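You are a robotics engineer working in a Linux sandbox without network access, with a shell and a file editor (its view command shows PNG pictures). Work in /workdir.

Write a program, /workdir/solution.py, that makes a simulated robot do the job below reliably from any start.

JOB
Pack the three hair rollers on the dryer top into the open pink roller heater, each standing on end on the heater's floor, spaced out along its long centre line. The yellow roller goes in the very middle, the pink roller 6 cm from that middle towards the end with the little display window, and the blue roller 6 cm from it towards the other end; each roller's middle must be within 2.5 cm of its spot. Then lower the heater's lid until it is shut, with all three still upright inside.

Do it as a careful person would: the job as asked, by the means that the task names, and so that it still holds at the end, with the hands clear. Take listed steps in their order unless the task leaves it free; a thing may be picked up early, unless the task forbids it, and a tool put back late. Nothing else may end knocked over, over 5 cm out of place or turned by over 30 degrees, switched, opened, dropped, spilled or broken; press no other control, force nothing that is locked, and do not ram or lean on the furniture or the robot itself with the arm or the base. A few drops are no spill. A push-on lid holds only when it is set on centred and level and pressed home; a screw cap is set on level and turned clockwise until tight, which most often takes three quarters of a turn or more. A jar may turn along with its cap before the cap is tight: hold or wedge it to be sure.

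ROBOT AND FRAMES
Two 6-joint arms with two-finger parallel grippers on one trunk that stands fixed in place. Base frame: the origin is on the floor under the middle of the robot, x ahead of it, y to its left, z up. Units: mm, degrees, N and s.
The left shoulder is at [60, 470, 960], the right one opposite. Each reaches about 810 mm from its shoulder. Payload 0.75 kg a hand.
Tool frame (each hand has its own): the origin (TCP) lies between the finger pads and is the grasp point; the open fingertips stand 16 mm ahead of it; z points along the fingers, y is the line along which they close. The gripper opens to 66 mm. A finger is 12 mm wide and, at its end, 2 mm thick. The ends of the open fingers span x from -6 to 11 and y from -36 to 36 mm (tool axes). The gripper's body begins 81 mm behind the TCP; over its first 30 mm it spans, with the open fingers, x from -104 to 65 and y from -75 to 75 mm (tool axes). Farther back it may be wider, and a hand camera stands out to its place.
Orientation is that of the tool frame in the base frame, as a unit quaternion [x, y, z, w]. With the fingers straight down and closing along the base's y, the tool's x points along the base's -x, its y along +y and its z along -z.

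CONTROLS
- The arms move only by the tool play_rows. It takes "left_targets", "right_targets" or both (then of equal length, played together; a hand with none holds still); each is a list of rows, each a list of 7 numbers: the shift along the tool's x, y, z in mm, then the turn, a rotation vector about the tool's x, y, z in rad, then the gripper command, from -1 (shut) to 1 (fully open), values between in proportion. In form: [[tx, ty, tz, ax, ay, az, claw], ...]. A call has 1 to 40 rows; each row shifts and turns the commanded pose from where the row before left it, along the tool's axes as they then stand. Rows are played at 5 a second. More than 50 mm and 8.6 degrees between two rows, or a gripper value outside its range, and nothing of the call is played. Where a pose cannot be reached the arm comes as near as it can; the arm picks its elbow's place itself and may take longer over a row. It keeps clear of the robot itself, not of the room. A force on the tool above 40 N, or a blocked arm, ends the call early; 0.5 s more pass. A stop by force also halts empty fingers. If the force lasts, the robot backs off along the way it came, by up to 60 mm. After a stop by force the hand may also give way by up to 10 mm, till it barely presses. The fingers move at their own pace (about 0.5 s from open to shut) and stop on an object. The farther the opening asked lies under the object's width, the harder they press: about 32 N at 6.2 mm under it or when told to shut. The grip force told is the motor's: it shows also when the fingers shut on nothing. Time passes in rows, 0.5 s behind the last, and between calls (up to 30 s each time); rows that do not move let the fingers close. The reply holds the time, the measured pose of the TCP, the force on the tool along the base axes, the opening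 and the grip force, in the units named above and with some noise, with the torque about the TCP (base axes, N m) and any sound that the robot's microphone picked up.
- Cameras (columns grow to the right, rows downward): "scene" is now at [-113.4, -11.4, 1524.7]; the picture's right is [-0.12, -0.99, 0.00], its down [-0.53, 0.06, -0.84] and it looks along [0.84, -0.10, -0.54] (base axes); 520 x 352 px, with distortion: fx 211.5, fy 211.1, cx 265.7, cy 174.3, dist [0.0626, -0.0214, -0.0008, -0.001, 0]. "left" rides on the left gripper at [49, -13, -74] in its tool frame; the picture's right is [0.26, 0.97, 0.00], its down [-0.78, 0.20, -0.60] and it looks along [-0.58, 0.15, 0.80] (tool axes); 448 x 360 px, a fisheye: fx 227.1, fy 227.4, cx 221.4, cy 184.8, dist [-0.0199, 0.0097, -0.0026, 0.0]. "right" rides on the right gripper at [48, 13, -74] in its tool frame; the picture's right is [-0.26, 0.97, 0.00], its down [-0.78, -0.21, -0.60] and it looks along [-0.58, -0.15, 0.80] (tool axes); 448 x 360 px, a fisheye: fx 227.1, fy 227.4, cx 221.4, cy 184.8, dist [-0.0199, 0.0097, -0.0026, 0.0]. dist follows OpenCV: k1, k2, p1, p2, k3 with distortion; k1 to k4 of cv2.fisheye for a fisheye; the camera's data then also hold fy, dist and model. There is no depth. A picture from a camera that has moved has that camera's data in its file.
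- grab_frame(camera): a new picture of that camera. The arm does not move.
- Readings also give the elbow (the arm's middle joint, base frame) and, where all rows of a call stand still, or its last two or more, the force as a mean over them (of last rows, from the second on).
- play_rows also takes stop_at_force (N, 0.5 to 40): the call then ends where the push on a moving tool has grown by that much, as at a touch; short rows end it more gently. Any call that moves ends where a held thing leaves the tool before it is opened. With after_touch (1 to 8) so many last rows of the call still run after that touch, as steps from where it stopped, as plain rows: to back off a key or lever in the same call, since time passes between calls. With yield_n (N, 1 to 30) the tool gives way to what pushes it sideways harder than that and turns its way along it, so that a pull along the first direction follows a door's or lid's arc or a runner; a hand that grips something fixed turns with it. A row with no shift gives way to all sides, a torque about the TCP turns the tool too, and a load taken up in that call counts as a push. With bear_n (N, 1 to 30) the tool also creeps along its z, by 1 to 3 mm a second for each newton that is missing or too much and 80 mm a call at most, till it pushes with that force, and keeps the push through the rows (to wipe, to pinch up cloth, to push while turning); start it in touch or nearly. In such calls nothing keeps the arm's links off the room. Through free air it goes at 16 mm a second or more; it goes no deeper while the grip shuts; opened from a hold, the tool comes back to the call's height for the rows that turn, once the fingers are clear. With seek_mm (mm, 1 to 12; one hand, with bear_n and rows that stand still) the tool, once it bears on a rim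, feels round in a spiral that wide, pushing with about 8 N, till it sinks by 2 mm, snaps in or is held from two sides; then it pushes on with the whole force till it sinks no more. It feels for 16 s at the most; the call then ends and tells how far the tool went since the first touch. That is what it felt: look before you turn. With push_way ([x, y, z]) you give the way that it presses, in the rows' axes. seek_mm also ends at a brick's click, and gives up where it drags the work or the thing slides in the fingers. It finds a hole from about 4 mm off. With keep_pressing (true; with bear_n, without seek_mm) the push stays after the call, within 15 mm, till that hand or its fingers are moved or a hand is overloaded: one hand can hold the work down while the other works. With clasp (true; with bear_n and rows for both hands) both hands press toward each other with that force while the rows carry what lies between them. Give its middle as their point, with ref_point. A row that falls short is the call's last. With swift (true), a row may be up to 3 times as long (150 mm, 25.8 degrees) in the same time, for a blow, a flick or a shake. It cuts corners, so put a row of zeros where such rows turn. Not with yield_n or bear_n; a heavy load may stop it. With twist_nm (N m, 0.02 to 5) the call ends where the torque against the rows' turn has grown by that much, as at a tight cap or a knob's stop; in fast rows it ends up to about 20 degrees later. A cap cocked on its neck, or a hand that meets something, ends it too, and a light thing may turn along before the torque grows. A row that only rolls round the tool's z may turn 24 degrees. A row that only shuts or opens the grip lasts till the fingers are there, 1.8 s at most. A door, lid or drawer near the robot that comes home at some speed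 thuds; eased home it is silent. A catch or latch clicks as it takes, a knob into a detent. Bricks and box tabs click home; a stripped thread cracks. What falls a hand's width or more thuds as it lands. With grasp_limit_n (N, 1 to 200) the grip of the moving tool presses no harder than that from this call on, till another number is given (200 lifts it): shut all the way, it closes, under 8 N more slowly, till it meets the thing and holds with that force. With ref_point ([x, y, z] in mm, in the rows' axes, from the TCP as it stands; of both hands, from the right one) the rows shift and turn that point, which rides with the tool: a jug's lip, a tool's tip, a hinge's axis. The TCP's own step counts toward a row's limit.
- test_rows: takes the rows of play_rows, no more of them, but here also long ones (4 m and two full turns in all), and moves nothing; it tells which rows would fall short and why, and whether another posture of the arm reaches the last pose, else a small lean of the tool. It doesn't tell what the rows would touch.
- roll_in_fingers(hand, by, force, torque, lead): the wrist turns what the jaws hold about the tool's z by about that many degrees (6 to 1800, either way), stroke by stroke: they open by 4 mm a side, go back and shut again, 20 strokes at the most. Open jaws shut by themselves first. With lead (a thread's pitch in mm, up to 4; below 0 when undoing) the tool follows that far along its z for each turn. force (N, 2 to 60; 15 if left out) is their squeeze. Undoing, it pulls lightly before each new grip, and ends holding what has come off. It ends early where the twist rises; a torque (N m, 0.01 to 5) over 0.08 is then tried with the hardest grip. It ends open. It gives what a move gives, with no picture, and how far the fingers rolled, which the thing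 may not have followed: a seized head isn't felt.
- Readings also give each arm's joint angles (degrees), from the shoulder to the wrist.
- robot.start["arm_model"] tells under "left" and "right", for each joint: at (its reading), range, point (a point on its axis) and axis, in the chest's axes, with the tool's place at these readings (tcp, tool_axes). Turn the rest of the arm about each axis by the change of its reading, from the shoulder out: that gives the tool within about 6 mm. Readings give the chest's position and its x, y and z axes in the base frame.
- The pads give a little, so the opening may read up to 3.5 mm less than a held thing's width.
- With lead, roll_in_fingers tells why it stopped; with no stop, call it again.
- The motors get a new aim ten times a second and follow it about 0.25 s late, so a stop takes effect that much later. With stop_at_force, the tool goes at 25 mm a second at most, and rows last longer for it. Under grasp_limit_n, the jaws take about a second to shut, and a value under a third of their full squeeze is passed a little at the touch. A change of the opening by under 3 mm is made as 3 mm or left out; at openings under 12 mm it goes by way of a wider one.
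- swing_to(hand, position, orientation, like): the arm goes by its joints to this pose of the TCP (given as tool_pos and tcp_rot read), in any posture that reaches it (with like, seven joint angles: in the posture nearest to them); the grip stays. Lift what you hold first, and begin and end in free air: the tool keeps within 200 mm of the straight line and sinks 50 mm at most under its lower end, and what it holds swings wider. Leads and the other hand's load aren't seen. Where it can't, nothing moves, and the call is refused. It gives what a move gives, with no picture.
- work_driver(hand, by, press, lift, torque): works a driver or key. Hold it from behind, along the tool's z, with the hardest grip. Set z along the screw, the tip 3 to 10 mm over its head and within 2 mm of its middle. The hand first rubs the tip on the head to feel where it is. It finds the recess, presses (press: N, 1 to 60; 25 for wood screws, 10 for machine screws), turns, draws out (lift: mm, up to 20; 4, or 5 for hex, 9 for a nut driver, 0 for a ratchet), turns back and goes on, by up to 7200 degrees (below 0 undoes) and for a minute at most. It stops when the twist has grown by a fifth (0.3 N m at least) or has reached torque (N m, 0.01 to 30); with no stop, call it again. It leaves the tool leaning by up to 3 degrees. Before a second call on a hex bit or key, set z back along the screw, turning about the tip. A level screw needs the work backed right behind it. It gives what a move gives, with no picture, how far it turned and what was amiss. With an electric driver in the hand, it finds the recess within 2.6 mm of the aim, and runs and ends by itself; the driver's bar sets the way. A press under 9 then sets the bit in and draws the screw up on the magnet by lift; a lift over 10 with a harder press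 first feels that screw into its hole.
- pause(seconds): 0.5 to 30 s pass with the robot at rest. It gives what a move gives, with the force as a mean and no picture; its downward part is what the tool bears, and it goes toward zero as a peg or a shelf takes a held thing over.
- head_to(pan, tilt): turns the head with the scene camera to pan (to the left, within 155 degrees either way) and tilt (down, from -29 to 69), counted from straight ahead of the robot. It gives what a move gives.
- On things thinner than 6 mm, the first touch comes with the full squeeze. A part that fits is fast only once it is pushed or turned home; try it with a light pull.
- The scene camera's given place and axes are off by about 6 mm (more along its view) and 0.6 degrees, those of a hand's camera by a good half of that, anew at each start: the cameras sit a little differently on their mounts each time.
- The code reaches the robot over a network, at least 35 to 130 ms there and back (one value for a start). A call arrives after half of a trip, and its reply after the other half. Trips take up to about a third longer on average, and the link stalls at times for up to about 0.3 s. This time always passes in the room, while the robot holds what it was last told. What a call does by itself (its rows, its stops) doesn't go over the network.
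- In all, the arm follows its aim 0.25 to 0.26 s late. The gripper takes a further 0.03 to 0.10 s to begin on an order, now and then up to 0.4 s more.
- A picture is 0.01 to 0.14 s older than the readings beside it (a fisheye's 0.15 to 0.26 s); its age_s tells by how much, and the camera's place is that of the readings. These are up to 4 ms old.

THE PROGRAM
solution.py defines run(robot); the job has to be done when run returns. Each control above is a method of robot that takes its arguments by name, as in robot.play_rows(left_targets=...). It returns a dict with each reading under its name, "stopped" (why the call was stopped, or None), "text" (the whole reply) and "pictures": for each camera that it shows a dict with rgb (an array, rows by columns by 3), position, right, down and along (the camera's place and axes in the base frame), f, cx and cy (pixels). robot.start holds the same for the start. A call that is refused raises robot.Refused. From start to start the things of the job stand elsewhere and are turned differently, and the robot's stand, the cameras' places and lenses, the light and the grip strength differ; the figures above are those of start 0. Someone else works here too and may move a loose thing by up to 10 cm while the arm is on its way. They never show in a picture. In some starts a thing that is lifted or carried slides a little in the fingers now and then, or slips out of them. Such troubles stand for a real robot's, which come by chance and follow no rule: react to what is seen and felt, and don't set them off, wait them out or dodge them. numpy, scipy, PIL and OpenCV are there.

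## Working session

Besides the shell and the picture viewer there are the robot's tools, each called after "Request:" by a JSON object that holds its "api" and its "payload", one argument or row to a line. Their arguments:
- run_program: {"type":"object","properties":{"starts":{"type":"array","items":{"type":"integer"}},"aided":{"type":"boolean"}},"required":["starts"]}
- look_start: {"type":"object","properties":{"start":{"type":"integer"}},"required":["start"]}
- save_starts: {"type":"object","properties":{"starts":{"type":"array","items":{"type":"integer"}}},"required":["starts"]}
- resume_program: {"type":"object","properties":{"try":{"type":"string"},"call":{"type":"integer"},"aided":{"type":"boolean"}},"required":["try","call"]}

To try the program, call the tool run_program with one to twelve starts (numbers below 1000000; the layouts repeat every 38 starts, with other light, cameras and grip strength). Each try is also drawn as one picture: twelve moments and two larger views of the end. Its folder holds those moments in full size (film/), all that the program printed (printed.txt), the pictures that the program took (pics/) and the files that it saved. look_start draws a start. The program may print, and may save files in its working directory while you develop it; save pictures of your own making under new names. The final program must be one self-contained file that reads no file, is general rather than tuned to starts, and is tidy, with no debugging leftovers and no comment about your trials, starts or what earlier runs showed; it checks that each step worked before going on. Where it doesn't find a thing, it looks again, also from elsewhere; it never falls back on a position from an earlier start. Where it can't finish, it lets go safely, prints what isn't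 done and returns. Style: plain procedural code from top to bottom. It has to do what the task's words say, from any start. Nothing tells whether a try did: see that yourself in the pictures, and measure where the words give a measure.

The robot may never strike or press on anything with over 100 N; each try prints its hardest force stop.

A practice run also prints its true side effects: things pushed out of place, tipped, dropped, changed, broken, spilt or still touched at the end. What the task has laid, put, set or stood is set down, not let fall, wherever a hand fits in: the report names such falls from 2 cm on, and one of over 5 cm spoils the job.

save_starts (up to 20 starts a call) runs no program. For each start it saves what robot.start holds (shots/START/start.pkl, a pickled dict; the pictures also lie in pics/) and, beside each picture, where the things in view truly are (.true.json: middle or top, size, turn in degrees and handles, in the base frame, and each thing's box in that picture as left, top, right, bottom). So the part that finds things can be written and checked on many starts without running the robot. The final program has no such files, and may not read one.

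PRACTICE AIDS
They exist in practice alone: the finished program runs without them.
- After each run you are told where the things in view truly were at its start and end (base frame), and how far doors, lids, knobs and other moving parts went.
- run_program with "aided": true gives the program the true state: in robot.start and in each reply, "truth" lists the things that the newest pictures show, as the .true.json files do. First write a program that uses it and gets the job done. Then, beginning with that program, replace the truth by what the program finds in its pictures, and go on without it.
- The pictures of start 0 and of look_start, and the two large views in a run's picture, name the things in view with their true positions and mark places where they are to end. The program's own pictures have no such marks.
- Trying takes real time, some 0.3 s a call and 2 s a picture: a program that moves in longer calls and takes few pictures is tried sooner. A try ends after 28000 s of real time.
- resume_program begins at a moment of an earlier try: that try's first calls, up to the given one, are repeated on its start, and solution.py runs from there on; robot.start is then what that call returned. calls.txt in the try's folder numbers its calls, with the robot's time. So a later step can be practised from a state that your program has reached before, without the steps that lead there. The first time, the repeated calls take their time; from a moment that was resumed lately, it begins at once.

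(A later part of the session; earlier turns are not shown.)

View /workdir/tmp/m.png

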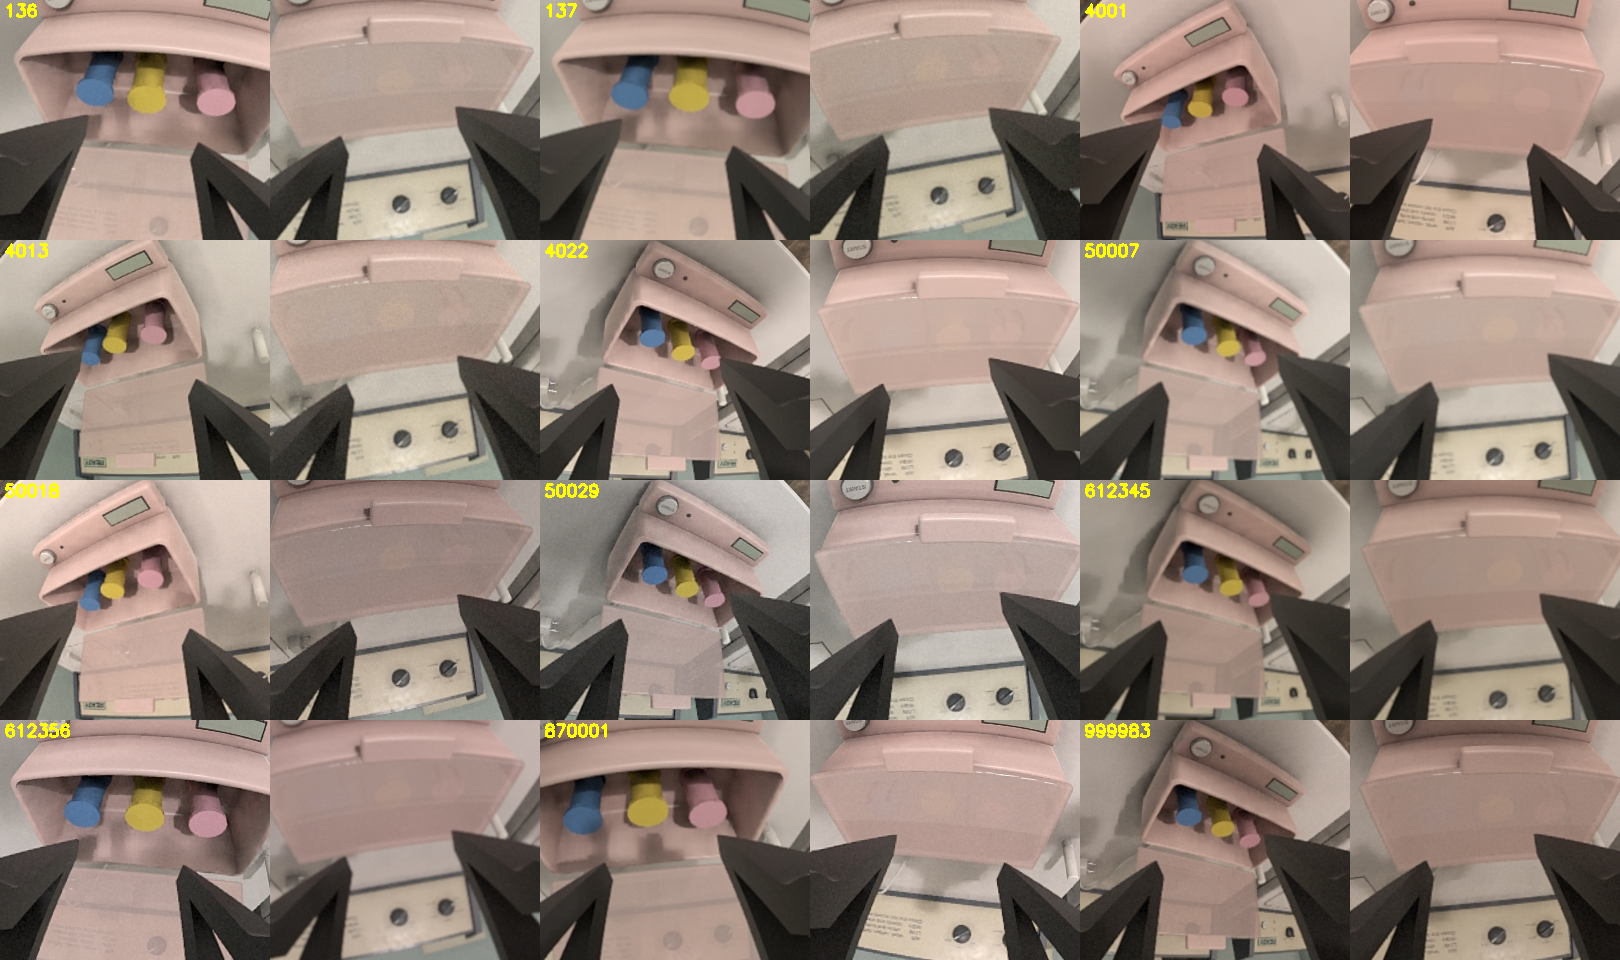

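Request:
{"api": "run_program", "payload": {
  "starts": [7600,7601,7602,7603,7604,7605,7606,7607,7608,7609,7612,7614]
}}

```text
start 7600: the program ran to its end; ended at 292 s after 113 calls; force stops 1, the hardest at 40 N; side effects: none; picture: runs/030_start7600/film.png
truly, at the start (base frame, mm): hair roller middle [421.0, 104.0, 945.0], turned 24.0 degrees; hair roller middle [414.0, -295.0, 945.0], turned -48.0 degrees; roller heater lid middle [606.0, -110.0, 1067.0], turned to 100.0 degrees (shut 0.0, open 100.0); roller heater start button middle [464.0, -185.0, 955.0], slid to -0.0 (shut 0.0, open 3.0); washer lid middle [620.0, 602.0, 910.0], turned to -0.0 degrees (shut 0.0, open 100.0)
truly, at the end (base frame, mm): hair roller middle [546.0, -55.0, 961.0], turned -7.0 degrees; roller heater lid middle [536.0, -110.0, 1010.0], turned to -0.0 degrees (shut 0.0, open 100.0); roller heater start button middle [464.0, -185.0, 955.0], slid to -0.0 (shut 0.0, open 3.0); washer lid middle [620.0, 602.0, 910.0], turned to -0.0 degrees (shut 0.0, open 100.0)
truly, parts that move: roller heater lid turns from 0 (shut) to 100 (open) degrees: 100 at the start, -0 to 100 on the way, -0 at the end; roller heater start button slides from 0 (shut) to 3 (open) mm: -0 at the start, -0 to -0 on the way, -0 at the end; washer lid turns from 0 (shut) to 100 (open) degrees: -0 at the start, -0 to -0 on the way, -0 at the end; dryer lint screen slides from 0 (shut) to 200 (open) mm: -0 at the start, -0 to -0 on the way, -0 at the end; dryer heat dial turns from 0 (shut) to 110 (open) degrees: 110 at the start, 110 to 110 on the way, 110 at the end; dryer start button slides from 0 (shut) to 3 (open) mm: -0 at the start, -0 to -0 on the way, -0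 at the end; dryer cycle dial turns from 0 (shut) to 240 (open) degrees: 0 at the start, 0 to 0 on the way, 0 at the end; dryer door turns from 0 (shut) to 88 (open) degrees: -0 at the start, -0 to -0 on the way, -0 at the end
The pink roller stands 7 mm from its spot.
The blue roller stands 10 mm from its spot.
The yellow roller stands 6 mm from its spot.
The lid is shut.

start 7601: the program ran to its end; ended at 269 s after 108 calls; force stops 0; side effects: none; picture: runs/030_start7601/film.png
truly, at the start (base frame, mm): hair roller middle [423.0, 85.0, 945.0], turned -2.0 degrees; hair roller middle [430.0, -307.0, 945.0], turned -85.0 degrees; roller heater lid middle [606.0, -110.0, 1067.0], turned to 100.0 degrees (shut 0.0, open 100.0); roller heater start button middle [464.0, -185.0, 955.0], slid to -0.0 (shut 0.0, open 3.0); washer lid middle [620.0, 602.0, 910.0], turned to -0.0 degrees (shut 0.0, open 100.0)
truly, at the end (base frame, mm): hair roller middle [540.0, -58.0, 961.0], turned -49.0 degrees; roller heater lid middle [536.0, -110.0, 1010.0], turned to -0.0 degrees (shut 0.0, open 100.0); roller heater start button middle [464.0, -185.0, 955.0], slid to -0.0 (shut 0.0, open 3.0); washer lid middle [620.0, 602.0, 910.0], turned to -0.0 degrees (shut 0.0, open 100.0)
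truly, parts that move: roller heater lid turns from 0 (shut) to 100 (open) degrees: 100 at the start, -0 to 100 on the way, -0 at the end; roller heater start button slides from 0 (shut) to 3 (open) mm: -0 at the start, -0 to -0 on the way, -0 at the end; washer lid turns from 0 (shut) to 100 (open) degrees: -0 at the start, -0 to -0 on the way, -0 at the end; dryer lint screen slides from 0 (shut) to 200 (open) mm: -0 at the start, -0 to -0 on the way, -0 at the end; dryer heat dial turns from 0 (shut) to 110 (open) degrees: 110 at the start, 110 to 110 on the way, 110 at the end; dryer start button slides from 0 (shut) to 3 (open) mm: -0 at the start, -0 to -0 on the way, -0 at the end; dryer cycle dial turns from 0 (shut) to 240 (open) degrees: 0 at the start, 0 to 0 on the way, 0 at the end
The pink roller stands 6 mm from its spot.
The blue roller stands 10 mm from its spot.
The yellow roller stands 0 mm from its spot.
The lid is shut.

start 7602: the program ran to its end; ended at 286 s after 112 calls; force stops 0; side effects: none; picture: runs/030_start7602/film.png
truly, at the start (base frame, mm): hair roller middle [521.0, 118.0, 945.0], turned 87.0 degrees; hair roller middle [634.0, -236.0, 945.0], turned 65.0 degrees; hair roller middle [553.0, -300.0, 945.0], turned 4.0 degrees; roller heater lid middle [606.0, -110.0, 1067.0], turned to 100.0 degrees (shut 0.0, open 100.0); roller heater start button middle [464.0, -185.0, 955.0], slid to -0.0 (shut 0.0, open 3.0); washer lid middle [620.0, 602.0, 910.0], turned to -0.0 degrees (shut 0.0, open 100.0)
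truly, at the end (base frame, mm): hair roller middle [546.0, -57.0, 961.0], turned 53.0 degrees; roller heater lid middle [536.0, -110.0, 1010.0], turned to -0.0 degrees (shut 0.0, open 100.0); roller heater start button middle [464.0, -185.0, 955.0], slid to -0.0 (shut 0.0, open 3.0); washer lid middle [620.0, 602.0, 910.0], turned to -0.0 degrees (shut 0.0, open 100.0)
truly, parts that move: roller heater lid turns from 0 (shut) to 100 (open) degrees: 100 at the start, -0 to 100 on the way, -0 at the end; roller heater start button slides from 0 (shut) to 3 (open) mm: -0 at the start, -0 to -0 on the way, -0 at the end; washer lid turns from 0 (shut) to 100 (open) degrees: -0 at the start, -0 to -0 on the way, -0 at the end; dryer cycle dial turns from 0 (shut) to 240 (open) degrees: 0 at the start, 0 to 0 on the way, 0 at the end; washer start button slides from 0 (shut) to 3 (open) mm: -0 at the start, -0 to -0 on the way, -0 at the end; dryer heat dial turns from 0 (shut) to 110 (open) degrees: 110 at the start, 110 to 110 on the way, 110 at the end; dryer lint screen slides from 0 (shut) to 200 (open) mm: -0 at the start, -0 to -0 on the way, -0 at the end; dryer start button slides from 0 (shut) to 3 (open) mm: -0 at the start, -0 to -0 on the way, -0 at the end
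The pink roller stands 10 mm from its spot.
The blue roller stands 8 mm from its spot.
The yellow roller stands 2 mm from its spot.
The lid is shut.

start 7603: the program ran to its end; ended at 361 s after 140 calls; force stops 0; side effects: none; picture: runs/030_start7603/film.png
truly, at the start (base frame, mm): hair roller middle [508.0, 209.0, 945.0], turned 57.0 degrees; hair roller middle [597.0, -57.0, 945.0], turned 111.0 degrees; hair roller middle [393.0, -153.0, 945.0], turned -177.0 degrees; roller heater lid middle [556.0, 40.0, 1067.0], turned to 100.0 degrees (shut 0.0, open 100.0); lip balm middle [600.0, 220.0, 948.0], turned -90.0 degrees
truly, at the end (base frame, mm): roller heater lid middle [486.0, 40.0, 1010.0], turned to -0.0 degrees (shut 0.0, open 100.0); roller heater start button middle [414.0, -35.0, 955.0], slid to -0.0 (shut 0.0, open 3.0); lip balm middle [600.0, 220.0, 948.0], turned -90.0 degrees
truly, parts that move: roller heater lid turns from 0 (shut) to 100 (open) degrees: 100 at the start, -0 to 100 on the way, -0 at the end; roller heater start button slides from 0 (shut) to 3 (open) mm: -0 at the start, -0 to -0 on the way, -0 at the end; dryer cycle dial turns from 0 (shut) to 240 (open) degrees: 0 at the start, 0 to 0 on the way, 0 at the end; dryer heat dial turns from 0 (shut) to 110 (open) degrees: 110 at the start, 110 to 110 on the way, 110 at the end; washer start button slides from 0 (shut) to 3 (open) mm: -0 at the start, -0 to -0 on the way, -0 at the end; dryer lint screen slides from 0 (shut) to 200 (open) mm: -0 at the start, -0 to -0 on the way, -0 at the end; dryer door turns from 0 (shut) to 88 (open) degrees: -0 at the start, -0 to -0 on the way, -0 at the end
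The pink roller stands 8 mm from its spot.
The blue roller stands 14 mm from its spot.
The yellow roller stands 0 mm from its spot.
The lid is shut.

start 7604: the program ran to its end; ended at 287 s after 115 calls; force stops 0; side effects: none; picture: runs/030_start7604/film.png
truly, at the start (base frame, mm): hair roller middle [433.0, 108.0, 945.0], turned -26.0 degrees; hair roller middle [581.0, -253.0, 945.0], turned -7.0 degrees; hair roller middle [462.0, -295.0, 945.0], turned 136.0 degrees; roller heater lid middle [606.0, -110.0, 1067.0], turned to 100.0 degrees (shut 0.0, open 100.0); roller heater start button middle [464.0, -185.0, 955.0], slid to -0.0 (shut 0.0, open 3.0); washer lid middle [620.0, 602.0, 910.0], turned to -0.0 degrees (shut 0.0, open 100.0)
truly, at the end (base frame, mm): hair roller middle [543.0, -57.0, 961.0], turned -63.0 degrees; roller heater lid middle [536.0, -110.0, 1010.0], turned to -0.0 degrees (shut 0.0, open 100.0); roller heater start button middle [464.0, -185.0, 955.0], slid to -0.0 (shut 0.0, open 3.0); washer lid middle [620.0, 602.0, 910.0], turned to -0.0 degrees (shut 0.0, open 100.0)
truly, parts that move: roller heater lid turns from 0 (shut) to 100 (open) degrees: 100 at the start, -0 to 100 on the way, -0 at the end; roller heater start button slides from 0 (shut) to 3 (open) mm: -0 at the start, -0 to -0 on the way, -0 at the end; washer lid turns from 0 (shut) to 100 (open) degrees: -0 at the start, -0 to -0 on the way, -0 at the end; dryer heat dial turns from 0 (shut) to 110 (open) degrees: 110 at the start, 110 to 110 on the way, 110 at the end; dryer cycle dial turns from 0 (shut) to 240 (open) degrees: 0 at the start, 0 to 0 on the way, 0 at the end; dryer lint screen slides from 0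 (shut) to 200 (open) mm: -0 at the start, -0 to -0 on the way, -0 at the end; dryer start button slides from 0 (shut) to 3 (open) mm: -0 at the start, -0 to -0 on the way, -0 at the end
The pink roller stands 8 mm from its spot.
The blue roller stands 4 mm from its spot.
The yellow roller stands 2 mm from its spot.
The lid is shut.

start 7605: the program ran to its end; ended at 351 s after 136 calls; force stops 0; side effects: none; picture: runs/030_start7605/film.png
truly, at the start (base frame, mm): hair roller middle [533.0, 31.0, 945.0], turned -142.0 degrees; hair roller middle [409.0, -277.0, 945.0], turned 173.0 degrees; roller heater lid middle [606.0, -110.0, 1067.0], turned to 100.0 degrees (shut 0.0, open 100.0); roller heater start button middle [464.0, -185.0, 955.0], slid to -0.0 (shut 0.0, open 3.0); washer lid middle [620.0, 602.0, 910.0], turned to -0.0 degrees (shut 0.0, open 100.0)
truly, at the end (base frame, mm): hair roller middle [540.0, -59.0, 961.0], turned -170.0 degrees; hair roller middle [541.0, -159.0, 961.0], turned 134.0 degrees; roller heater lid middle [536.0, -110.0, 1010.0], turned to -0.0 degrees (shut 0.0, open 100.0); roller heater start button middle [464.0, -185.0, 955.0], slid to -0.0 (shut 0.0, open 3.0); washer lid middle [620.0, 602.0, 910.0], turned to -0.0 degrees (shut 0.0, open 100.0)
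truly, parts that move: roller heater lid turns from 0 (shut) to 100 (open) degrees: 100 at the start, -0 to 100 on the way, -0 at the end; roller heater start button slides from 0 (shut) to 3 (open) mm: -0 at the start, -0 to -0 on the way, -0 at the end; washer lid turns from 0 (shut) to 100 (open) degrees: -0 at the start, -0 to -0 on the way, -0 at the end; dryer lint screen slides from 0 (shut) to 200 (open) mm: -0 at the start, -0 to -0 on the way, -0 at the end; dryer start button slides from 0 (shut) to 3 (open) mm: -0 at the start, -0 to -0 on the way, -0 at the end; dryer heat dial turns from 0 (shut) to 110 (open) degrees: 110 at the start, 110 to 110 on the way, 110 at the end; dryer cycle dial turns from 0 (shut) to 240 (open) degrees: 0 at the start, 0 to 0 on the way, 0 at the end; dryer door turns from 0 (shut) to 88 (open) degrees: -0 at the start, -0 to -0 on the way, -0 at the end
The pink roller stands 8 mm from its spot.
The blue roller stands 12 mm from its spot.
The yellow roller stands 6 mm from its spot.
The lid is shut.

start 7606: the program ran to its end; ended at 383 s after 150 calls; force stops 1, the hardest at 40 N; side effects: none; picture: runs/030_start7606/film.png
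truly, at the start (base frame, mm): hair roller middle [526.0, 173.0, 945.0], turned -20.0 degrees; hair roller middle [431.0, -98.0, 945.0], turned -71.0 degrees; roller heater lid middle [556.0, 40.0, 1067.0], turned to 100.0 degrees (shut 0.0, open 100.0); lip balm middle [600.0, 220.0, 948.0], turned -90.0 degrees
truly, at the end (base frame, mm): roller heater lid middle [486.0, 40.0, 1010.0], turned to -0.0 degrees (shut 0.0, open 100.0); lip balm middle [600.0, 220.0, 948.0], turned -90.0 degrees
truly, parts that move: roller heater lid turns from 0 (shut) to 100 (open) degrees: 100 at the start, -0 to 100 on the way, -0 at the end; roller heater start button slides from 0 (shut) to 3 (open) mm: -0 at the start, -0 to -0 on the way, -0 at the end; dryer lint screen slides from 0 (shut) to 200 (open) mm: -0 at the start, -0 to -0 on the way, -0 at the end; dryer heat dial turns from 0 (shut) to 110 (open) degrees: 110 at the start, 110 to 110 on the way, 110 at the end; dryer start button slides from 0 (shut) to 3 (open) mm: -0 at the start, -0 to -0 on the way, -0 at the end; dryer cycle dial turns from 0 (shut) to 240 (open) degrees: 0 at the start, 0 to 0 on the way, 0 at the end; dryer door turns from 0 (shut) to 88 (open) degrees: -0 at the start, -0 to -0 on the way, -0 at the end; washer start button slides from 0 (shut) to 3 (open) mm: -0 at the start, -0 to -0 on the way, -0 at the end
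The pink roller stands 8 mm from its spot.
The blue roller stands 8 mm from its spot.
The yellow roller stands 0 mm from its spot.
The lid is shut.

start 7607: the program ran to its end; ended at 325 s after 116 calls; force stops 0; side effects: none; picture: runs/030_start7607/film.png
truly, at the start (base frame, mm): hair roller middle [372.0, 249.0, 945.0], turned -56.0 degrees; hair roller middle [654.0, -82.0, 945.0], turned -34.0 degrees; hair roller middle [572.0, -132.0, 945.0], turned -90.0 degrees; roller heater lid middle [556.0, 40.0, 1067.0], turned to 100.0 degrees (shut 0.0, open 100.0); lip balm middle [600.0, 220.0, 948.0], turned -90.0 degrees
truly, at the end (base frame, mm): roller heater lid middle [486.0, 40.0, 1010.0], turned to -0.0 degrees (shut 0.0, open 100.0); lip balm middle [600.0, 220.0, 948.0], turned -90.0 degrees
truly, parts that move: roller heater lid turns from 0 (shut) to 100 (open) degrees: 100 at the start, -0 to 100 on the way, -0 at the end; roller heater start button slides from 0 (shut) to 3 (open) mm: -0 at the start, -0 to -0 on the way, -0 at the end; dryer heat dial turns from 0 (shut) to 110 (open) degrees: 110 at the start, 110 to 110 on the way, 110 at the end; dryer cycle dial turns from 0 (shut) to 240 (open) degrees: 0 at the start, 0 to 0 on the way, 0 at the end; dryer lint screen slides from 0 (shut) to 200 (open) mm: -0 at the start, -0 to -0 on the way, -0 at the end; dryer start button slides from 0 (shut) to 3 (open) mm: -0 at the start, -0 to -0 on the way, -0 at the end; dryer door turns from 0 (shut) to 88 (open) degrees: -0 at the start, -0 to -0 on the way, -0 at the end; washer start button slides from 0 (shut) to 3 (open) mm: -0 at the start, -0 to -0 on the way, -0 at the end
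The pink roller stands 8 mm from its spot.
The blue roller stands 10 mm from its spot.
The yellow roller stands 0 mm from its spot.
The lid is shut.

start 7608: the program ran to its end; ended at 390 s after 159 calls; force stops 10, the hardest at 40 N; side effects: none; picture: runs/030_start7608/film.png
truly, at the start (base frame, mm): hair roller middle [357.0, 166.0, 945.0], turned 136.0 degrees; hair roller middle [589.0, -104.0, 945.0], turned -178.0 degrees; hair roller middle [455.0, -145.0, 945.0], turned 98.0 degrees; roller heater lid middle [556.0, 40.0, 1067.0], turned to 100.0 degrees (shut 0.0, open 100.0); lip balm middle [600.0, 220.0, 948.0], turned -90.0 degrees
truly, at the end (base frame, mm): hair roller middle [491.0, 92.0, 961.0], turned -169.0 degrees; roller heater top [490.0, 40.0, 931.0], turned -90.0 degrees; hair roller middle [490.0, 35.0, 961.0], turned -122.0 degrees; hair roller middle [497.0, -16.0, 961.0], turned 126.0 degrees; roller heater lid middle [486.0, 40.0, 1010.0], turned to -0.0 degrees (shut 0.0, open 100.0); roller heater start button middle [414.0, -35.0, 955.0], slid to -0.0 (shut 0.0, open 3.0); lip balm middle [600.0, 220.0, 948.0], turned -90.0 degrees
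truly, parts that move: roller heater lid turns from 0 (shut) to 100 (open) degrees: 100 at the start, -0 to 100 on the way, -0 at the end; roller heater start button slides from 0 (shut) to 3 (open) mm: -0 at the start, -0 to -0 on the way, -0 at the end; dryer heat dial turns from 0 (shut) to 110 (open) degrees: 110 at the start, 110 to 110 on the way, 110 at the end; dryer cycle dial turns from 0 (shut) to 240 (open) degrees: 0 at the start, 0 to 0 on the way, 0 at the end; dryer lint screen slides from 0 (shut) to 200 (open) mm: -0 at the start, -0 to -0 on the way, -0 at the end; dryer door turns from 0 (shut) to 88 (open) degrees: -0 at the start, -0 to -0 on the way, -0 at the end; dryer start button slides from 0 (shut) to 3 (open) mm: -0 at the start, -0 to -0 on the way, -0 at the end
The pink roller stands 8 mm from its spot.
The blue roller stands 9 mm from its spot.
The yellow roller stands 4 mm from its spot.
The lid is shut.

start 7609: the program ran to its end; ended at 352 s after 132 calls; force stops 5, the hardest at 40 N; side effects: none; picture: runs/030_start7609/film.png
truly, at the start (base frame, mm): hair roller middle [430.0, 190.0, 945.0], turned -86.0 degrees; hair roller middle [531.0, -125.0, 945.0], turned 30.0 degrees; roller heater lid middle [556.0, 40.0, 1067.0], turned to 100.0 degrees (shut 0.0, open 100.0); lip balm middle [600.0, 220.0, 948.0], turned -90.0 degrees
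truly, at the end (base frame, mm): hair roller middle [491.0, 92.0, 961.0], turned -36.0 degrees; roller heater top [490.0, 40.0, 931.0], turned -90.0 degrees; hair roller middle [491.0, 35.0, 961.0], turned -164.0 degrees; hair roller middle [490.0, -15.0, 961.0], turned -15.0 degrees; roller heater lid middle [486.0, 40.0, 1010.0], turned to -0.0 degrees (shut 0.0, open 100.0); lip balm middle [600.0, 220.0, 948.0], turned -90.0 degrees; roller heater start button middle [414.0, -35.0, 955.0], slid to -0.0 (shut 0.0, open 3.0)
truly, parts that move: roller heater lid turns from 0 (shut) to 100 (open) degrees: 100 at the start, -0 to 100 on the way, -0 at the end; roller heater start button slides from 0 (shut) to 3 (open) mm: -0 at the start, -0 to -0 on the way, -0 at the end; dryer lint screen slides from 0 (shut) to 200 (open) mm: -0 at the start, -0 to -0 on the way, -0 at the end; dryer heat dial turns from 0 (shut) to 110 (open) degrees: 110 at the start, 110 to 110 on the way, 110 at the end; dryer start button slides from 0 (shut) to 3 (open) mm: -0 at the start, -0 to -0 on the way, -0 at the end; dryer cycle dial turns from 0 (shut) to 240 (open) degrees: 0 at the start, 0 to 0 on the way, 0 at the end; dryer door turns from 0 (shut) to 88 (open) degrees: -0 at the start, -0 to -0 on the way, -0 at the end
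The pink roller stands 8 mm from its spot.
The blue roller stands 4 mm from its spot.
The yellow roller stands 6 mm from its spot.
The lid is shut.

start 7612: the program ran to its end; ended at 547 s after 193 calls; force stops 0; side effects: none; picture: runs/030_start7612/film.png
truly, at the start (base frame, mm): hair roller middle [526.0, 220.0, 945.0], turned 9.0 degrees; hair roller middle [597.0, -75.0, 945.0], turned 135.0 degrees; hair roller middle [372.0, -118.0, 945.0], turned -30.0 degrees; roller heater lid middle [556.0, 40.0, 1067.0], turned to 100.0 degrees (shut 0.0, open 100.0); lip balm middle [600.0, 220.0, 948.0], turned -90.0 degrees
truly, at the end (base frame, mm): roller heater lid middle [487.0, 40.0, 1010.0], turned to -0.0 degrees (shut 0.0, open 100.0); lip balm middle [600.0, 220.0, 948.0], turned -90.0 degrees
truly, parts that move: roller heater lid turns from 0 (shut) to 100 (open) degrees: 100 at the start, -0 to 100 on the way, -0 at the end; roller heater start button slides from 0 (shut) to 3 (open) mm: -0 at the start, -0 to -0 on the way, -0 at the end; dryer cycle dial turns from 0 (shut) to 240 (open) degrees: 0 at the start, 0 to 0 on the way, 0 at the end; dryer heat dial turns from 0 (shut) to 110 (open) degrees: 110 at the start, 110 to 110 on the way, 110 at the end; washer start button slides from 0 (shut) to 3 (open) mm: -0 at the start, -0 to -0 on the way, -0 at the end; dryer lint screen slides from 0 (shut) to 200 (open) mm: -0 at the start, -0 to -0 on the way, -0 at the end; dryer door turns from 0 (shut) to 88 (open) degrees: -0 at the start, -0 to -0 on the way, -0 at the end; dryer start button slides from 0 (shut) to 3 (open) mm: -0 at the start, -0 to -0 on the way, -0 at the end
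Not every roller is seen on its spot under the lid, so the lid is opened again.
The pink roller stands 10 mm from its spot.
The blue roller stands 12 mm from its spot.
The yellow roller stands 4 mm from its spot.
The lid is shut.

start 7614: the program ran to its end; ended at 488 s after 168 calls; force stops 0; side effects: none; picture: runs/030_start7614/film.png
truly, at the start (base frame, mm): hair roller middle [399.0, 152.0, 945.0], turned -25.0 degrees; hair roller middle [585.0, -132.0, 945.0], turned 173.0 degrees; hair roller middle [431.0, -156.0, 945.0], turned -107.0 degrees; roller heater lid middle [556.0, -10.0, 1067.0], turned to 100.0 degrees (shut 0.0, open 100.0); washer lid middle [570.0, 702.0, 910.0], turned to -0.0 degrees (shut 0.0, open 100.0)
truly, at the end (base frame, mm): roller heater lid middle [486.0, -10.0, 1010.0], turned to -0.0 degrees (shut 0.0, open 100.0); washer lid middle [570.0, 702.0, 910.0], turned to -0.0 degrees (shut 0.0, open 100.0)
truly, parts that move: roller heater lid turns from 0 (shut) to 100 (open) degrees: 100 at the start, -0 to 100 on the way, -0 at the end; washer lid turns from 0 (shut) to 100 (open) degrees: -0 at the start, -0 to -0 on the way, -0 at the end; roller heater start button slides from 0 (shut) to 3 (open) mm: -0 at the start, -0 to -0 on the way, -0 at the end; dryer heat dial turns from 0 (shut) to 110 (open) degrees: 110 at the start, 110 to 110 on the way, 110 at the end; dryer cycle dial turns from 0 (shut) to 240 (open) degrees: 0 at the start, 0 to 0 on the way, 0 at the end; dryer lint screen slides from 0 (shut) to 200 (open) mm: -0 at the start, -0 to -0 on the way, -0 at the end; dryer start button slides from 0 (shut) to 3 (open) mm: -0 at the start, -0 to -0 on the way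, -0 at the end; washer start button slides from 0 (shut) to 3 (open) mm: -0 at the start, -0 to -0 on the way, -0 at the end
Not every roller is seen on its spot under the lid, so the lid is opened again.
The pink roller stands 8 mm from its spot.
The blue roller stands 10 mm from its spot.
The yellow roller stands 6 mm from its spot.
The lid is shut.
```

Request:
{"api": "run_program", "payload": {
  "starts": [7615,7616,7617,7618,7619,7620,7625,7626]
}}

```text
start 7615: the program ran to its end; ended at 219 s after 89 calls; force stops 0; side effects: none; picture: runs/031_start7615/film.png
truly, at the start (base frame, mm): hair roller middle [385.0, 102.0, 945.0], turned -77.0 degrees; hair roller middle [659.0, -244.0, 945.0], turned -85.0 degrees; hair roller middle [477.0, -257.0, 945.0], turned -102.0 degrees; roller heater lid middle [606.0, -110.0, 1067.0], turned to 100.0 degrees (shut 0.0, open 100.0); roller heater start button middle [464.0, -185.0, 955.0], slid to -0.0 (shut 0.0, open 3.0); washer lid middle [620.0, 602.0, 910.0], turned to -0.0 degrees (shut 0.0, open 100.0)
truly, at the end (base frame, mm): hair roller middle [546.0, -57.0, 961.0], turned -117.0 degrees; roller heater lid middle [536.0, -110.0, 1010.0], turned to -0.0 degrees (shut 0.0, open 100.0); roller heater start button middle [464.0, -185.0, 955.0], slid to -0.0 (shut 0.0, open 3.0); washer lid middle [620.0, 602.0, 910.0], turned to -0.0 degrees (shut 0.0, open 100.0)
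truly, parts that move: roller heater lid turns from 0 (shut) to 100 (open) degrees: 100 at the start, -0 to 100 on the way, -0 at the end; roller heater start button slides from 0 (shut) to 3 (open) mm: -0 at the start, -0 to -0 on the way, -0 at the end; washer lid turns from 0 (shut) to 100 (open) degrees: -0 at the start, -0 to -0 on the way, -0 at the end; dryer heat dial turns from 0 (shut) to 110 (open) degrees: 110 at the start, 110 to 110 on the way, 110 at the end; dryer cycle dial turns from 0 (shut) to 240 (open) degrees: 0 at the start, 0 to 0 on the way, 0 at the end; dryer lint screen slides from 0 (shut) to 200 (open) mm: -0 at the start, -0 to -0 on the way, -0 at the end; dryer start button slides from 0 (shut) to 3 (open) mm: -0 at the start, -0 to -0 on the way, -0 at the end
The pink roller stands 7 mm from its spot.
The blue roller stands 8 mm from its spot.
The yellow roller stands 0 mm from its spot.
The lid is shut.

start 7616: the program ran to its end; ended at 288 s after 110 calls; force stops 0; side effects: none; picture: runs/031_start7616/film.png
truly, at the start (base frame, mm): hair roller middle [353.0, 175.0, 945.0], turned -28.0 degrees; hair roller middle [537.0, -128.0, 945.0], turned 97.0 degrees; hair roller middle [407.0, -125.0, 945.0], turned 165.0 degrees; roller heater lid middle [556.0, 40.0, 1067.0], turned to 100.0 degrees (shut 0.0, open 100.0); lip balm middle [600.0, 220.0, 948.0], turned -90.0 degrees
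truly, at the end (base frame, mm): roller heater lid middle [486.0, 40.0, 1010.0], turned to -0.0 degrees (shut 0.0, open 100.0); roller heater start button middle [414.0, -35.0, 955.0], slid to -0.0 (shut 0.0, open 3.0); lip balm middle [600.0, 220.0, 948.0], turned -90.0 degrees
truly, parts that move: roller heater lid turns from 0 (shut) to 100 (open) degrees: 100 at the start, -0 to 100 on the way, -0 at the end; roller heater start button slides from 0 (shut) to 3 (open) mm: -0 at the start, -0 to -0 on the way, -0 at the end; dryer heat dial turns from 0 (shut) to 110 (open) degrees: 110 at the start, 110 to 110 on the way, 110 at the end; dryer cycle dial turns from 0 (shut) to 240 (open) degrees: 0 at the start, 0 to 0 on the way, 0 at the end; dryer lint screen slides from 0 (shut) to 200 (open) mm: -0 at the start, -0 to -0 on the way, -0 at the end; dryer start button slides from 0 (shut) to 3 (open) mm: -0 at the start, -0 to -0 on the way, -0 at the end; dryer door turns from 0 (shut) to 88 (open) degrees: -0 at the start, -0 to -0 on the way, -0 at the end; washer start button slides from 0 (shut) to 3 (open) mm: -0 at the start, -0 to -0 on the way, -0 at the end
The pink roller stands 8 mm from its spot.
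The blue roller stands 9 mm from its spot.
The yellow roller stands 6 mm from its spot.
The lid is shut.

start 7617: the program ran to its end; ended at 289 s after 113 calls; force stops 0; side effects: none; picture: runs/031_start7617/film.png
truly, at the start (base frame, mm): hair roller middle [539.0, 94.0, 945.0], turned -126.0 degrees; hair roller middle [657.0, -308.0, 945.0], turned 65.0 degrees; hair roller middle [505.0, -247.0, 945.0], turned 131.0 degrees; roller heater lid middle [606.0, -110.0, 1067.0], turned to 100.0 degrees (shut 0.0, open 100.0); roller heater start button middle [464.0, -185.0, 955.0], slid to -0.0 (shut 0.0, open 3.0); washer lid middle [620.0, 602.0, 910.0], turned to -0.0 degrees (shut 0.0, open 100.0)
truly, at the end (base frame, mm): hair roller middle [543.0, -57.0, 961.0], turned -176.0 degrees; roller heater lid middle [536.0, -110.0, 1010.0], turned to -0.0 degrees (shut 0.0, open 100.0); roller heater start button middle [464.0, -185.0, 955.0], slid to -0.0 (shut 0.0, open 3.0); washer lid middle [620.0, 602.0, 910.0], turned to -0.0 degrees (shut 0.0, open 100.0)
truly, parts that move: roller heater lid turns from 0 (shut) to 100 (open) degrees: 100 at the start, -0 to 100 on the way, -0 at the end; roller heater start button slides from 0 (shut) to 3 (open) mm: -0 at the start, -0 to -0 on the way, -0 at the end; washer lid turns from 0 (shut) to 100 (open) degrees: -0 at the start, -0 to -0 on the way, -0 at the end; dryer cycle dial turns from 0 (shut) to 240 (open) degrees: 0 at the start, 0 to 0 on the way, 0 at the end; washer start button slides from 0 (shut) to 3 (open) mm: -0 at the start, -0 to -0 on the way, -0 at the end; dryer heat dial turns from 0 (shut) to 110 (open) degrees: 110 at the start, 110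 to 110 on the way, 110 at the end; dryer lint screen slides from 0 (shut) to 200 (open) mm: -0 at the start, -0 to -0 on the way, -0 at the end; dryer start button slides from 0 (shut) to 3 (open) mm: -0 at the start, -0 to -0 on the way, -0 at the end
The pink roller stands 6 mm from its spot.
The blue roller stands 10 mm from its spot.
The yellow roller stands 6 mm from its spot.
The lid is shut.

start 7618: the program ran to its end; ended at 212 s after 89 calls; force stops 1, the hardest at 40 N; side effects: none; picture: runs/031_start7618/film.png
truly, at the start (base frame, mm): hair roller middle [469.0, 60.0, 945.0], turned 58.0 degrees; hair roller middle [544.0, -318.0, 945.0], turned 131.0 degrees; hair roller middle [463.0, -258.0, 945.0], turned -91.0 degrees; roller heater lid middle [606.0, -110.0, 1067.0], turned to 100.0 degrees (shut 0.0, open 100.0); roller heater start button middle [464.0, -185.0, 955.0], slid to -0.0 (shut 0.0, open 3.0); washer lid middle [620.0, 602.0, 910.0], turned to -0.0 degrees (shut 0.0, open 100.0)
truly, at the end (base frame, mm): hair roller middle [539.0, -57.0, 961.0], turned 26.0 degrees; roller heater lid middle [536.0, -110.0, 1010.0], turned to -0.0 degrees (shut 0.0, open 100.0); roller heater start button middle [464.0, -185.0, 955.0], slid to -0.0 (shut 0.0, open 3.0); washer lid middle [620.0, 602.0, 910.0], turned to -0.0 degrees (shut 0.0, open 100.0)
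truly, parts that move: roller heater lid turns from 0 (shut) to 100 (open) degrees: 100 at the start, -0 to 100 on the way, -0 at the end; roller heater start button slides from 0 (shut) to 3 (open) mm: -0 at the start, -0 to -0 on the way, -0 at the end; washer lid turns from 0 (shut) to 100 (open) degrees: -0 at the start, -0 to -0 on the way, -0 at the end; dryer heat dial turns from 0 (shut) to 110 (open) degrees: 110 at the start, 110 to 110 on the way, 110 at the end; dryer cycle dial turns from 0 (shut) to 240 (open) degrees: 0 at the start, 0 to 0 on the way, 0 at the end; dryer lint screen slides from 0 (shut) to 200 (open) mm: -0 at the start, -0 to -0 on the way, -0 at the end; dryer door turns from 0 (shut) to 88 (open) degrees: -0 at the start, -0 to -0 on the way, -0 at the end; dryer start button slides from 0 (shut) to 3 (open) mm: -0 at the start, -0 to -0 on the way, -0 at the end
The pink roller stands 8 mm from its spot.
The blue roller stands 8 mm from its spot.
The yellow roller stands 0 mm from its spot.
The lid is shut.

start 7619: the program ran to its end; ended at 409 s after 160 calls; force stops 1, the hardest at 40 N; side effects: none; picture: runs/031_start7619/film.png
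truly, at the start (base frame, mm): hair roller middle [532.0, 176.0, 945.0], turned 112.0 degrees; hair roller middle [602.0, -60.0, 945.0], turned -134.0 degrees; hair roller middle [399.0, -155.0, 945.0], turned -72.0 degrees; roller heater lid middle [556.0, 40.0, 1067.0], turned to 100.0 degrees (shut 0.0, open 100.0); lip balm middle [600.0, 220.0, 948.0], turned -90.0 degrees
truly, at the end (base frame, mm): roller heater lid middle [486.0, 40.0, 1010.0], turned to -0.0 degrees (shut 0.0, open 100.0); lip balm middle [600.0, 220.0, 948.0], turned -90.0 degrees; roller heater start button middle [414.0, -35.0, 955.0], slid to -0.0 (shut 0.0, open 3.0)
truly, parts that move: roller heater lid turns from 0 (shut) to 100 (open) degrees: 100 at the start, -0 to 100 on the way, -0 at the end; roller heater start button slides from 0 (shut) to 3 (open) mm: -0 at the start, -0 to -0 on the way, -0 at the end; dryer lint screen slides from 0 (shut) to 200 (open) mm: -0 at the start, -0 to -0 on the way, -0 at the end; dryer heat dial turns from 0 (shut) to 110 (open) degrees: 110 at the start, 110 to 110 on the way, 110 at the end; dryer start button slides from 0 (shut) to 3 (open) mm: -0 at the start, -0 to -0 on the way, -0 at the end; dryer cycle dial turns from 0 (shut) to 240 (open) degrees: 0 at the start, 0 to 0 on the way, 0 at the end; dryer door turns from 0 (shut) to 88 (open) degrees: -0 at the start, -0 to -0 on the way, -0 at the end; washer start button slides from 0 (shut) to 3 (open) mm: -0 at the start, -0 to -0 on the way, -0 at the end
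The pink roller slipped out of the fingers.
The pink roller stands 10 mm from its spot.
The blue roller stands 11 mm from its spot.
The yellow roller stands 4 mm from its spot.
The lid is shut.

start 7620: the program ran to its end; ended at 225 s after 89 calls; force stops 0; side effects: none; picture: runs/031_start7620/film.png
truly, at the start (base frame, mm): hair roller middle [363.0, 4.0, 945.0], turned -12.0 degrees; roller heater top [490.0, -160.0, 931.0], turned -90.0 degrees; hair roller middle [505.0, -334.0, 945.0], turned -142.0 degrees; roller heater lid middle [556.0, -160.0, 1067.0], turned to 100.0 degrees (shut 0.0, open 100.0); roller heater start button middle [414.0, -235.0, 955.0], slid to -0.0 (shut 0.0, open 3.0); roller heater middle [470.0, -160.0, 959.0], turned -90.0 degrees; washer lid middle [570.0, 551.0, 910.0], turned to -0.0 degrees (shut 0.0, open 100.0)
truly, at the end (base frame, mm): hair roller middle [492.0, -107.0, 961.0], turned -57.0 degrees; roller heater top [490.0, -160.0, 931.0], turned -90.0 degrees; roller heater lid middle [486.0, -160.0, 1010.0], turned to -0.0 degrees (shut 0.0, open 100.0); roller heater start button middle [414.0, -235.0, 955.0], slid to -0.0 (shut 0.0, open 3.0); roller heater middle [470.0, -160.0, 959.0], turned -90.0 degrees; washer lid middle [570.0, 551.0, 910.0], turned to -0.0 degrees (shut 0.0, open 100.0)
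truly, parts that move: roller heater lid turns from 0 (shut) to 100 (open) degrees: 100 at the start, -0 to 100 on the way, -0 at the end; roller heater start button slides from 0 (shut) to 3 (open) mm: -0 at the start, -0 to -0 on the way, -0 at the end; washer lid turns from 0 (shut) to 100 (open) degrees: -0 at the start, -0 to -0 on the way, -0 at the end; dryer lint screen slides from 0 (shut) to 200 (open) mm: -0 at the start, -0 to -0 on the way, -0 at the end; dryer heat dial turns from 0 (shut) to 110 (open) degrees: 110 at the start, 110 to 110 on the way, 110 at the end; dryer start button slides from 0 (shut) to 3 (open) mm: -0 at the start, -0 to -0 on the way, -0 at the end; dryer cycle dial turns from 0 (shut) to 240 (open) degrees: 0 at the start, 0 to 0 on the way, 0 at the end
The pink roller stands 8 mm from its spot.
The blue roller stands 10 mm from its spot.
The yellow roller stands 2 mm from its spot.
The lid is shut.

start 7625: the program ran to its end; ended at 351 s after 133 calls; force stops 0; side effects: none; picture: runs/031_start7625/film.png
truly, at the start (base frame, mm): hair roller middle [544.0, 211.0, 945.0], turned 70.0 degrees; hair roller middle [360.0, -187.0, 945.0], turned 20.0 degrees; roller heater lid middle [556.0, -10.0, 1067.0], turned to 100.0 degrees (shut 0.0, open 100.0); washer lid middle [570.0, 702.0, 910.0], turned to -0.0 degrees (shut 0.0, open 100.0); roller heater start button middle [414.0, -85.0, 955.0], slid to -0.0 (shut 0.0, open 3.0)
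truly, at the end (base frame, mm): roller heater lid middle [486.0, -10.0, 1010.0], turned to -0.0 degrees (shut 0.0, open 100.0); roller heater start button middle [414.0, -85.0, 955.0], slid to -0.0 (shut 0.0, open 3.0); washer lid middle [570.0, 702.0, 910.0], turned to -0.0 degrees (shut 0.0, open 100.0)
truly, parts that move: roller heater lid turns from 0 (shut) to 100 (open) degrees: 100 at the start, -0 to 100 on the way, -0 at the end; washer lid turns from 0 (shut) to 100 (open) degrees: -0 at the start, -0 to -0 on the way, -0 at the end; roller heater start button slides from 0 (shut) to 3 (open) mm: -0 at the start, -0 to -0 on the way, -0 at the end; dryer lint screen slides from 0 (shut) to 200 (open) mm: -0 at the start, -0 to -0 on the way, -0 at the end; dryer heat dial turns from 0 (shut) to 110 (open) degrees: 110 at the start, 110 to 110 on the way, 110 at the end; dryer start button slides from 0 (shut) to 3 (open) mm: -0 at the start, -0 to -0 on the way, -0 at the end; dryer cycle dial turns from 0 (shut) to 240 (open) degrees: 0 at the start, 0 to 0 on the way, 0 at the end; dryer door turns from 0 (shut) to 88 (open) degrees: -0 at the start, -0 to -0 on the way, -0 at the end
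The pink roller stands 8 mm from its spot.
The blue roller stands 8 mm from its spot.
The yellow roller stands 10 mm from its spot.
The lid is shut.

start 7626: the program ran to its end; ended at 260 s after 97 calls; force stops 0; side effects: none; picture: runs/031_start7626/film.png
truly, at the start (base frame, mm): hair roller middle [456.0, 196.0, 945.0], turned 161.0 degrees; hair roller middle [649.0, -150.0, 945.0], turned 124.0 degrees; hair roller middle [539.0, -154.0, 945.0], turned 99.0 degrees; roller heater lid middle [556.0, 40.0, 1067.0], turned to 100.0 degrees (shut 0.0, open 100.0); lip balm middle [600.0, 220.0, 948.0], turned -90.0 degrees
truly, at the end (base frame, mm): roller heater lid middle [486.0, 40.0, 1010.0], turned to -0.0 degrees (shut 0.0, open 100.0); roller heater start button middle [414.0, -35.0, 955.0], slid to -0.0 (shut 0.0, open 3.0); lip balm middle [600.0, 220.0, 948.0], turned -90.0 degrees
truly, parts that move: roller heater lid turns from 0 (shut) to 100 (open) degrees: 100 at the start, -0 to 100 on the way, -0 at the end; roller heater start button slides from 0 (shut) to 3 (open) mm: -0 at the start, -0 to -0 on the way, -0 at the end; dryer cycle dial turns from 0 (shut) to 240 (open) degrees: 0 at the start, 0 to 0 on the way, 0 at the end; dryer heat dial turns from 0 (shut) to 110 (open) degrees: 110 at the start, 110 to 110 on the way, 110 at the end; dryer lint screen slides from 0 (shut) to 200 (open) mm: -0 at the start, -0 to -0 on the way, -0 at the end; dryer start button slides from 0 (shut) to 3 (open) mm: -0 at the start, -0 to -0 on the way, -0 at the end; washer start button slides from 0 (shut) to 3 (open) mm: -0 at the start, -0 to -0 on the way, -0 at the end
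The pink roller stands 8 mm from its spot.
The blue roller stands 7 mm from its spot.
The yellow roller stands 9 mm from its spot.
The lid is shut.
```

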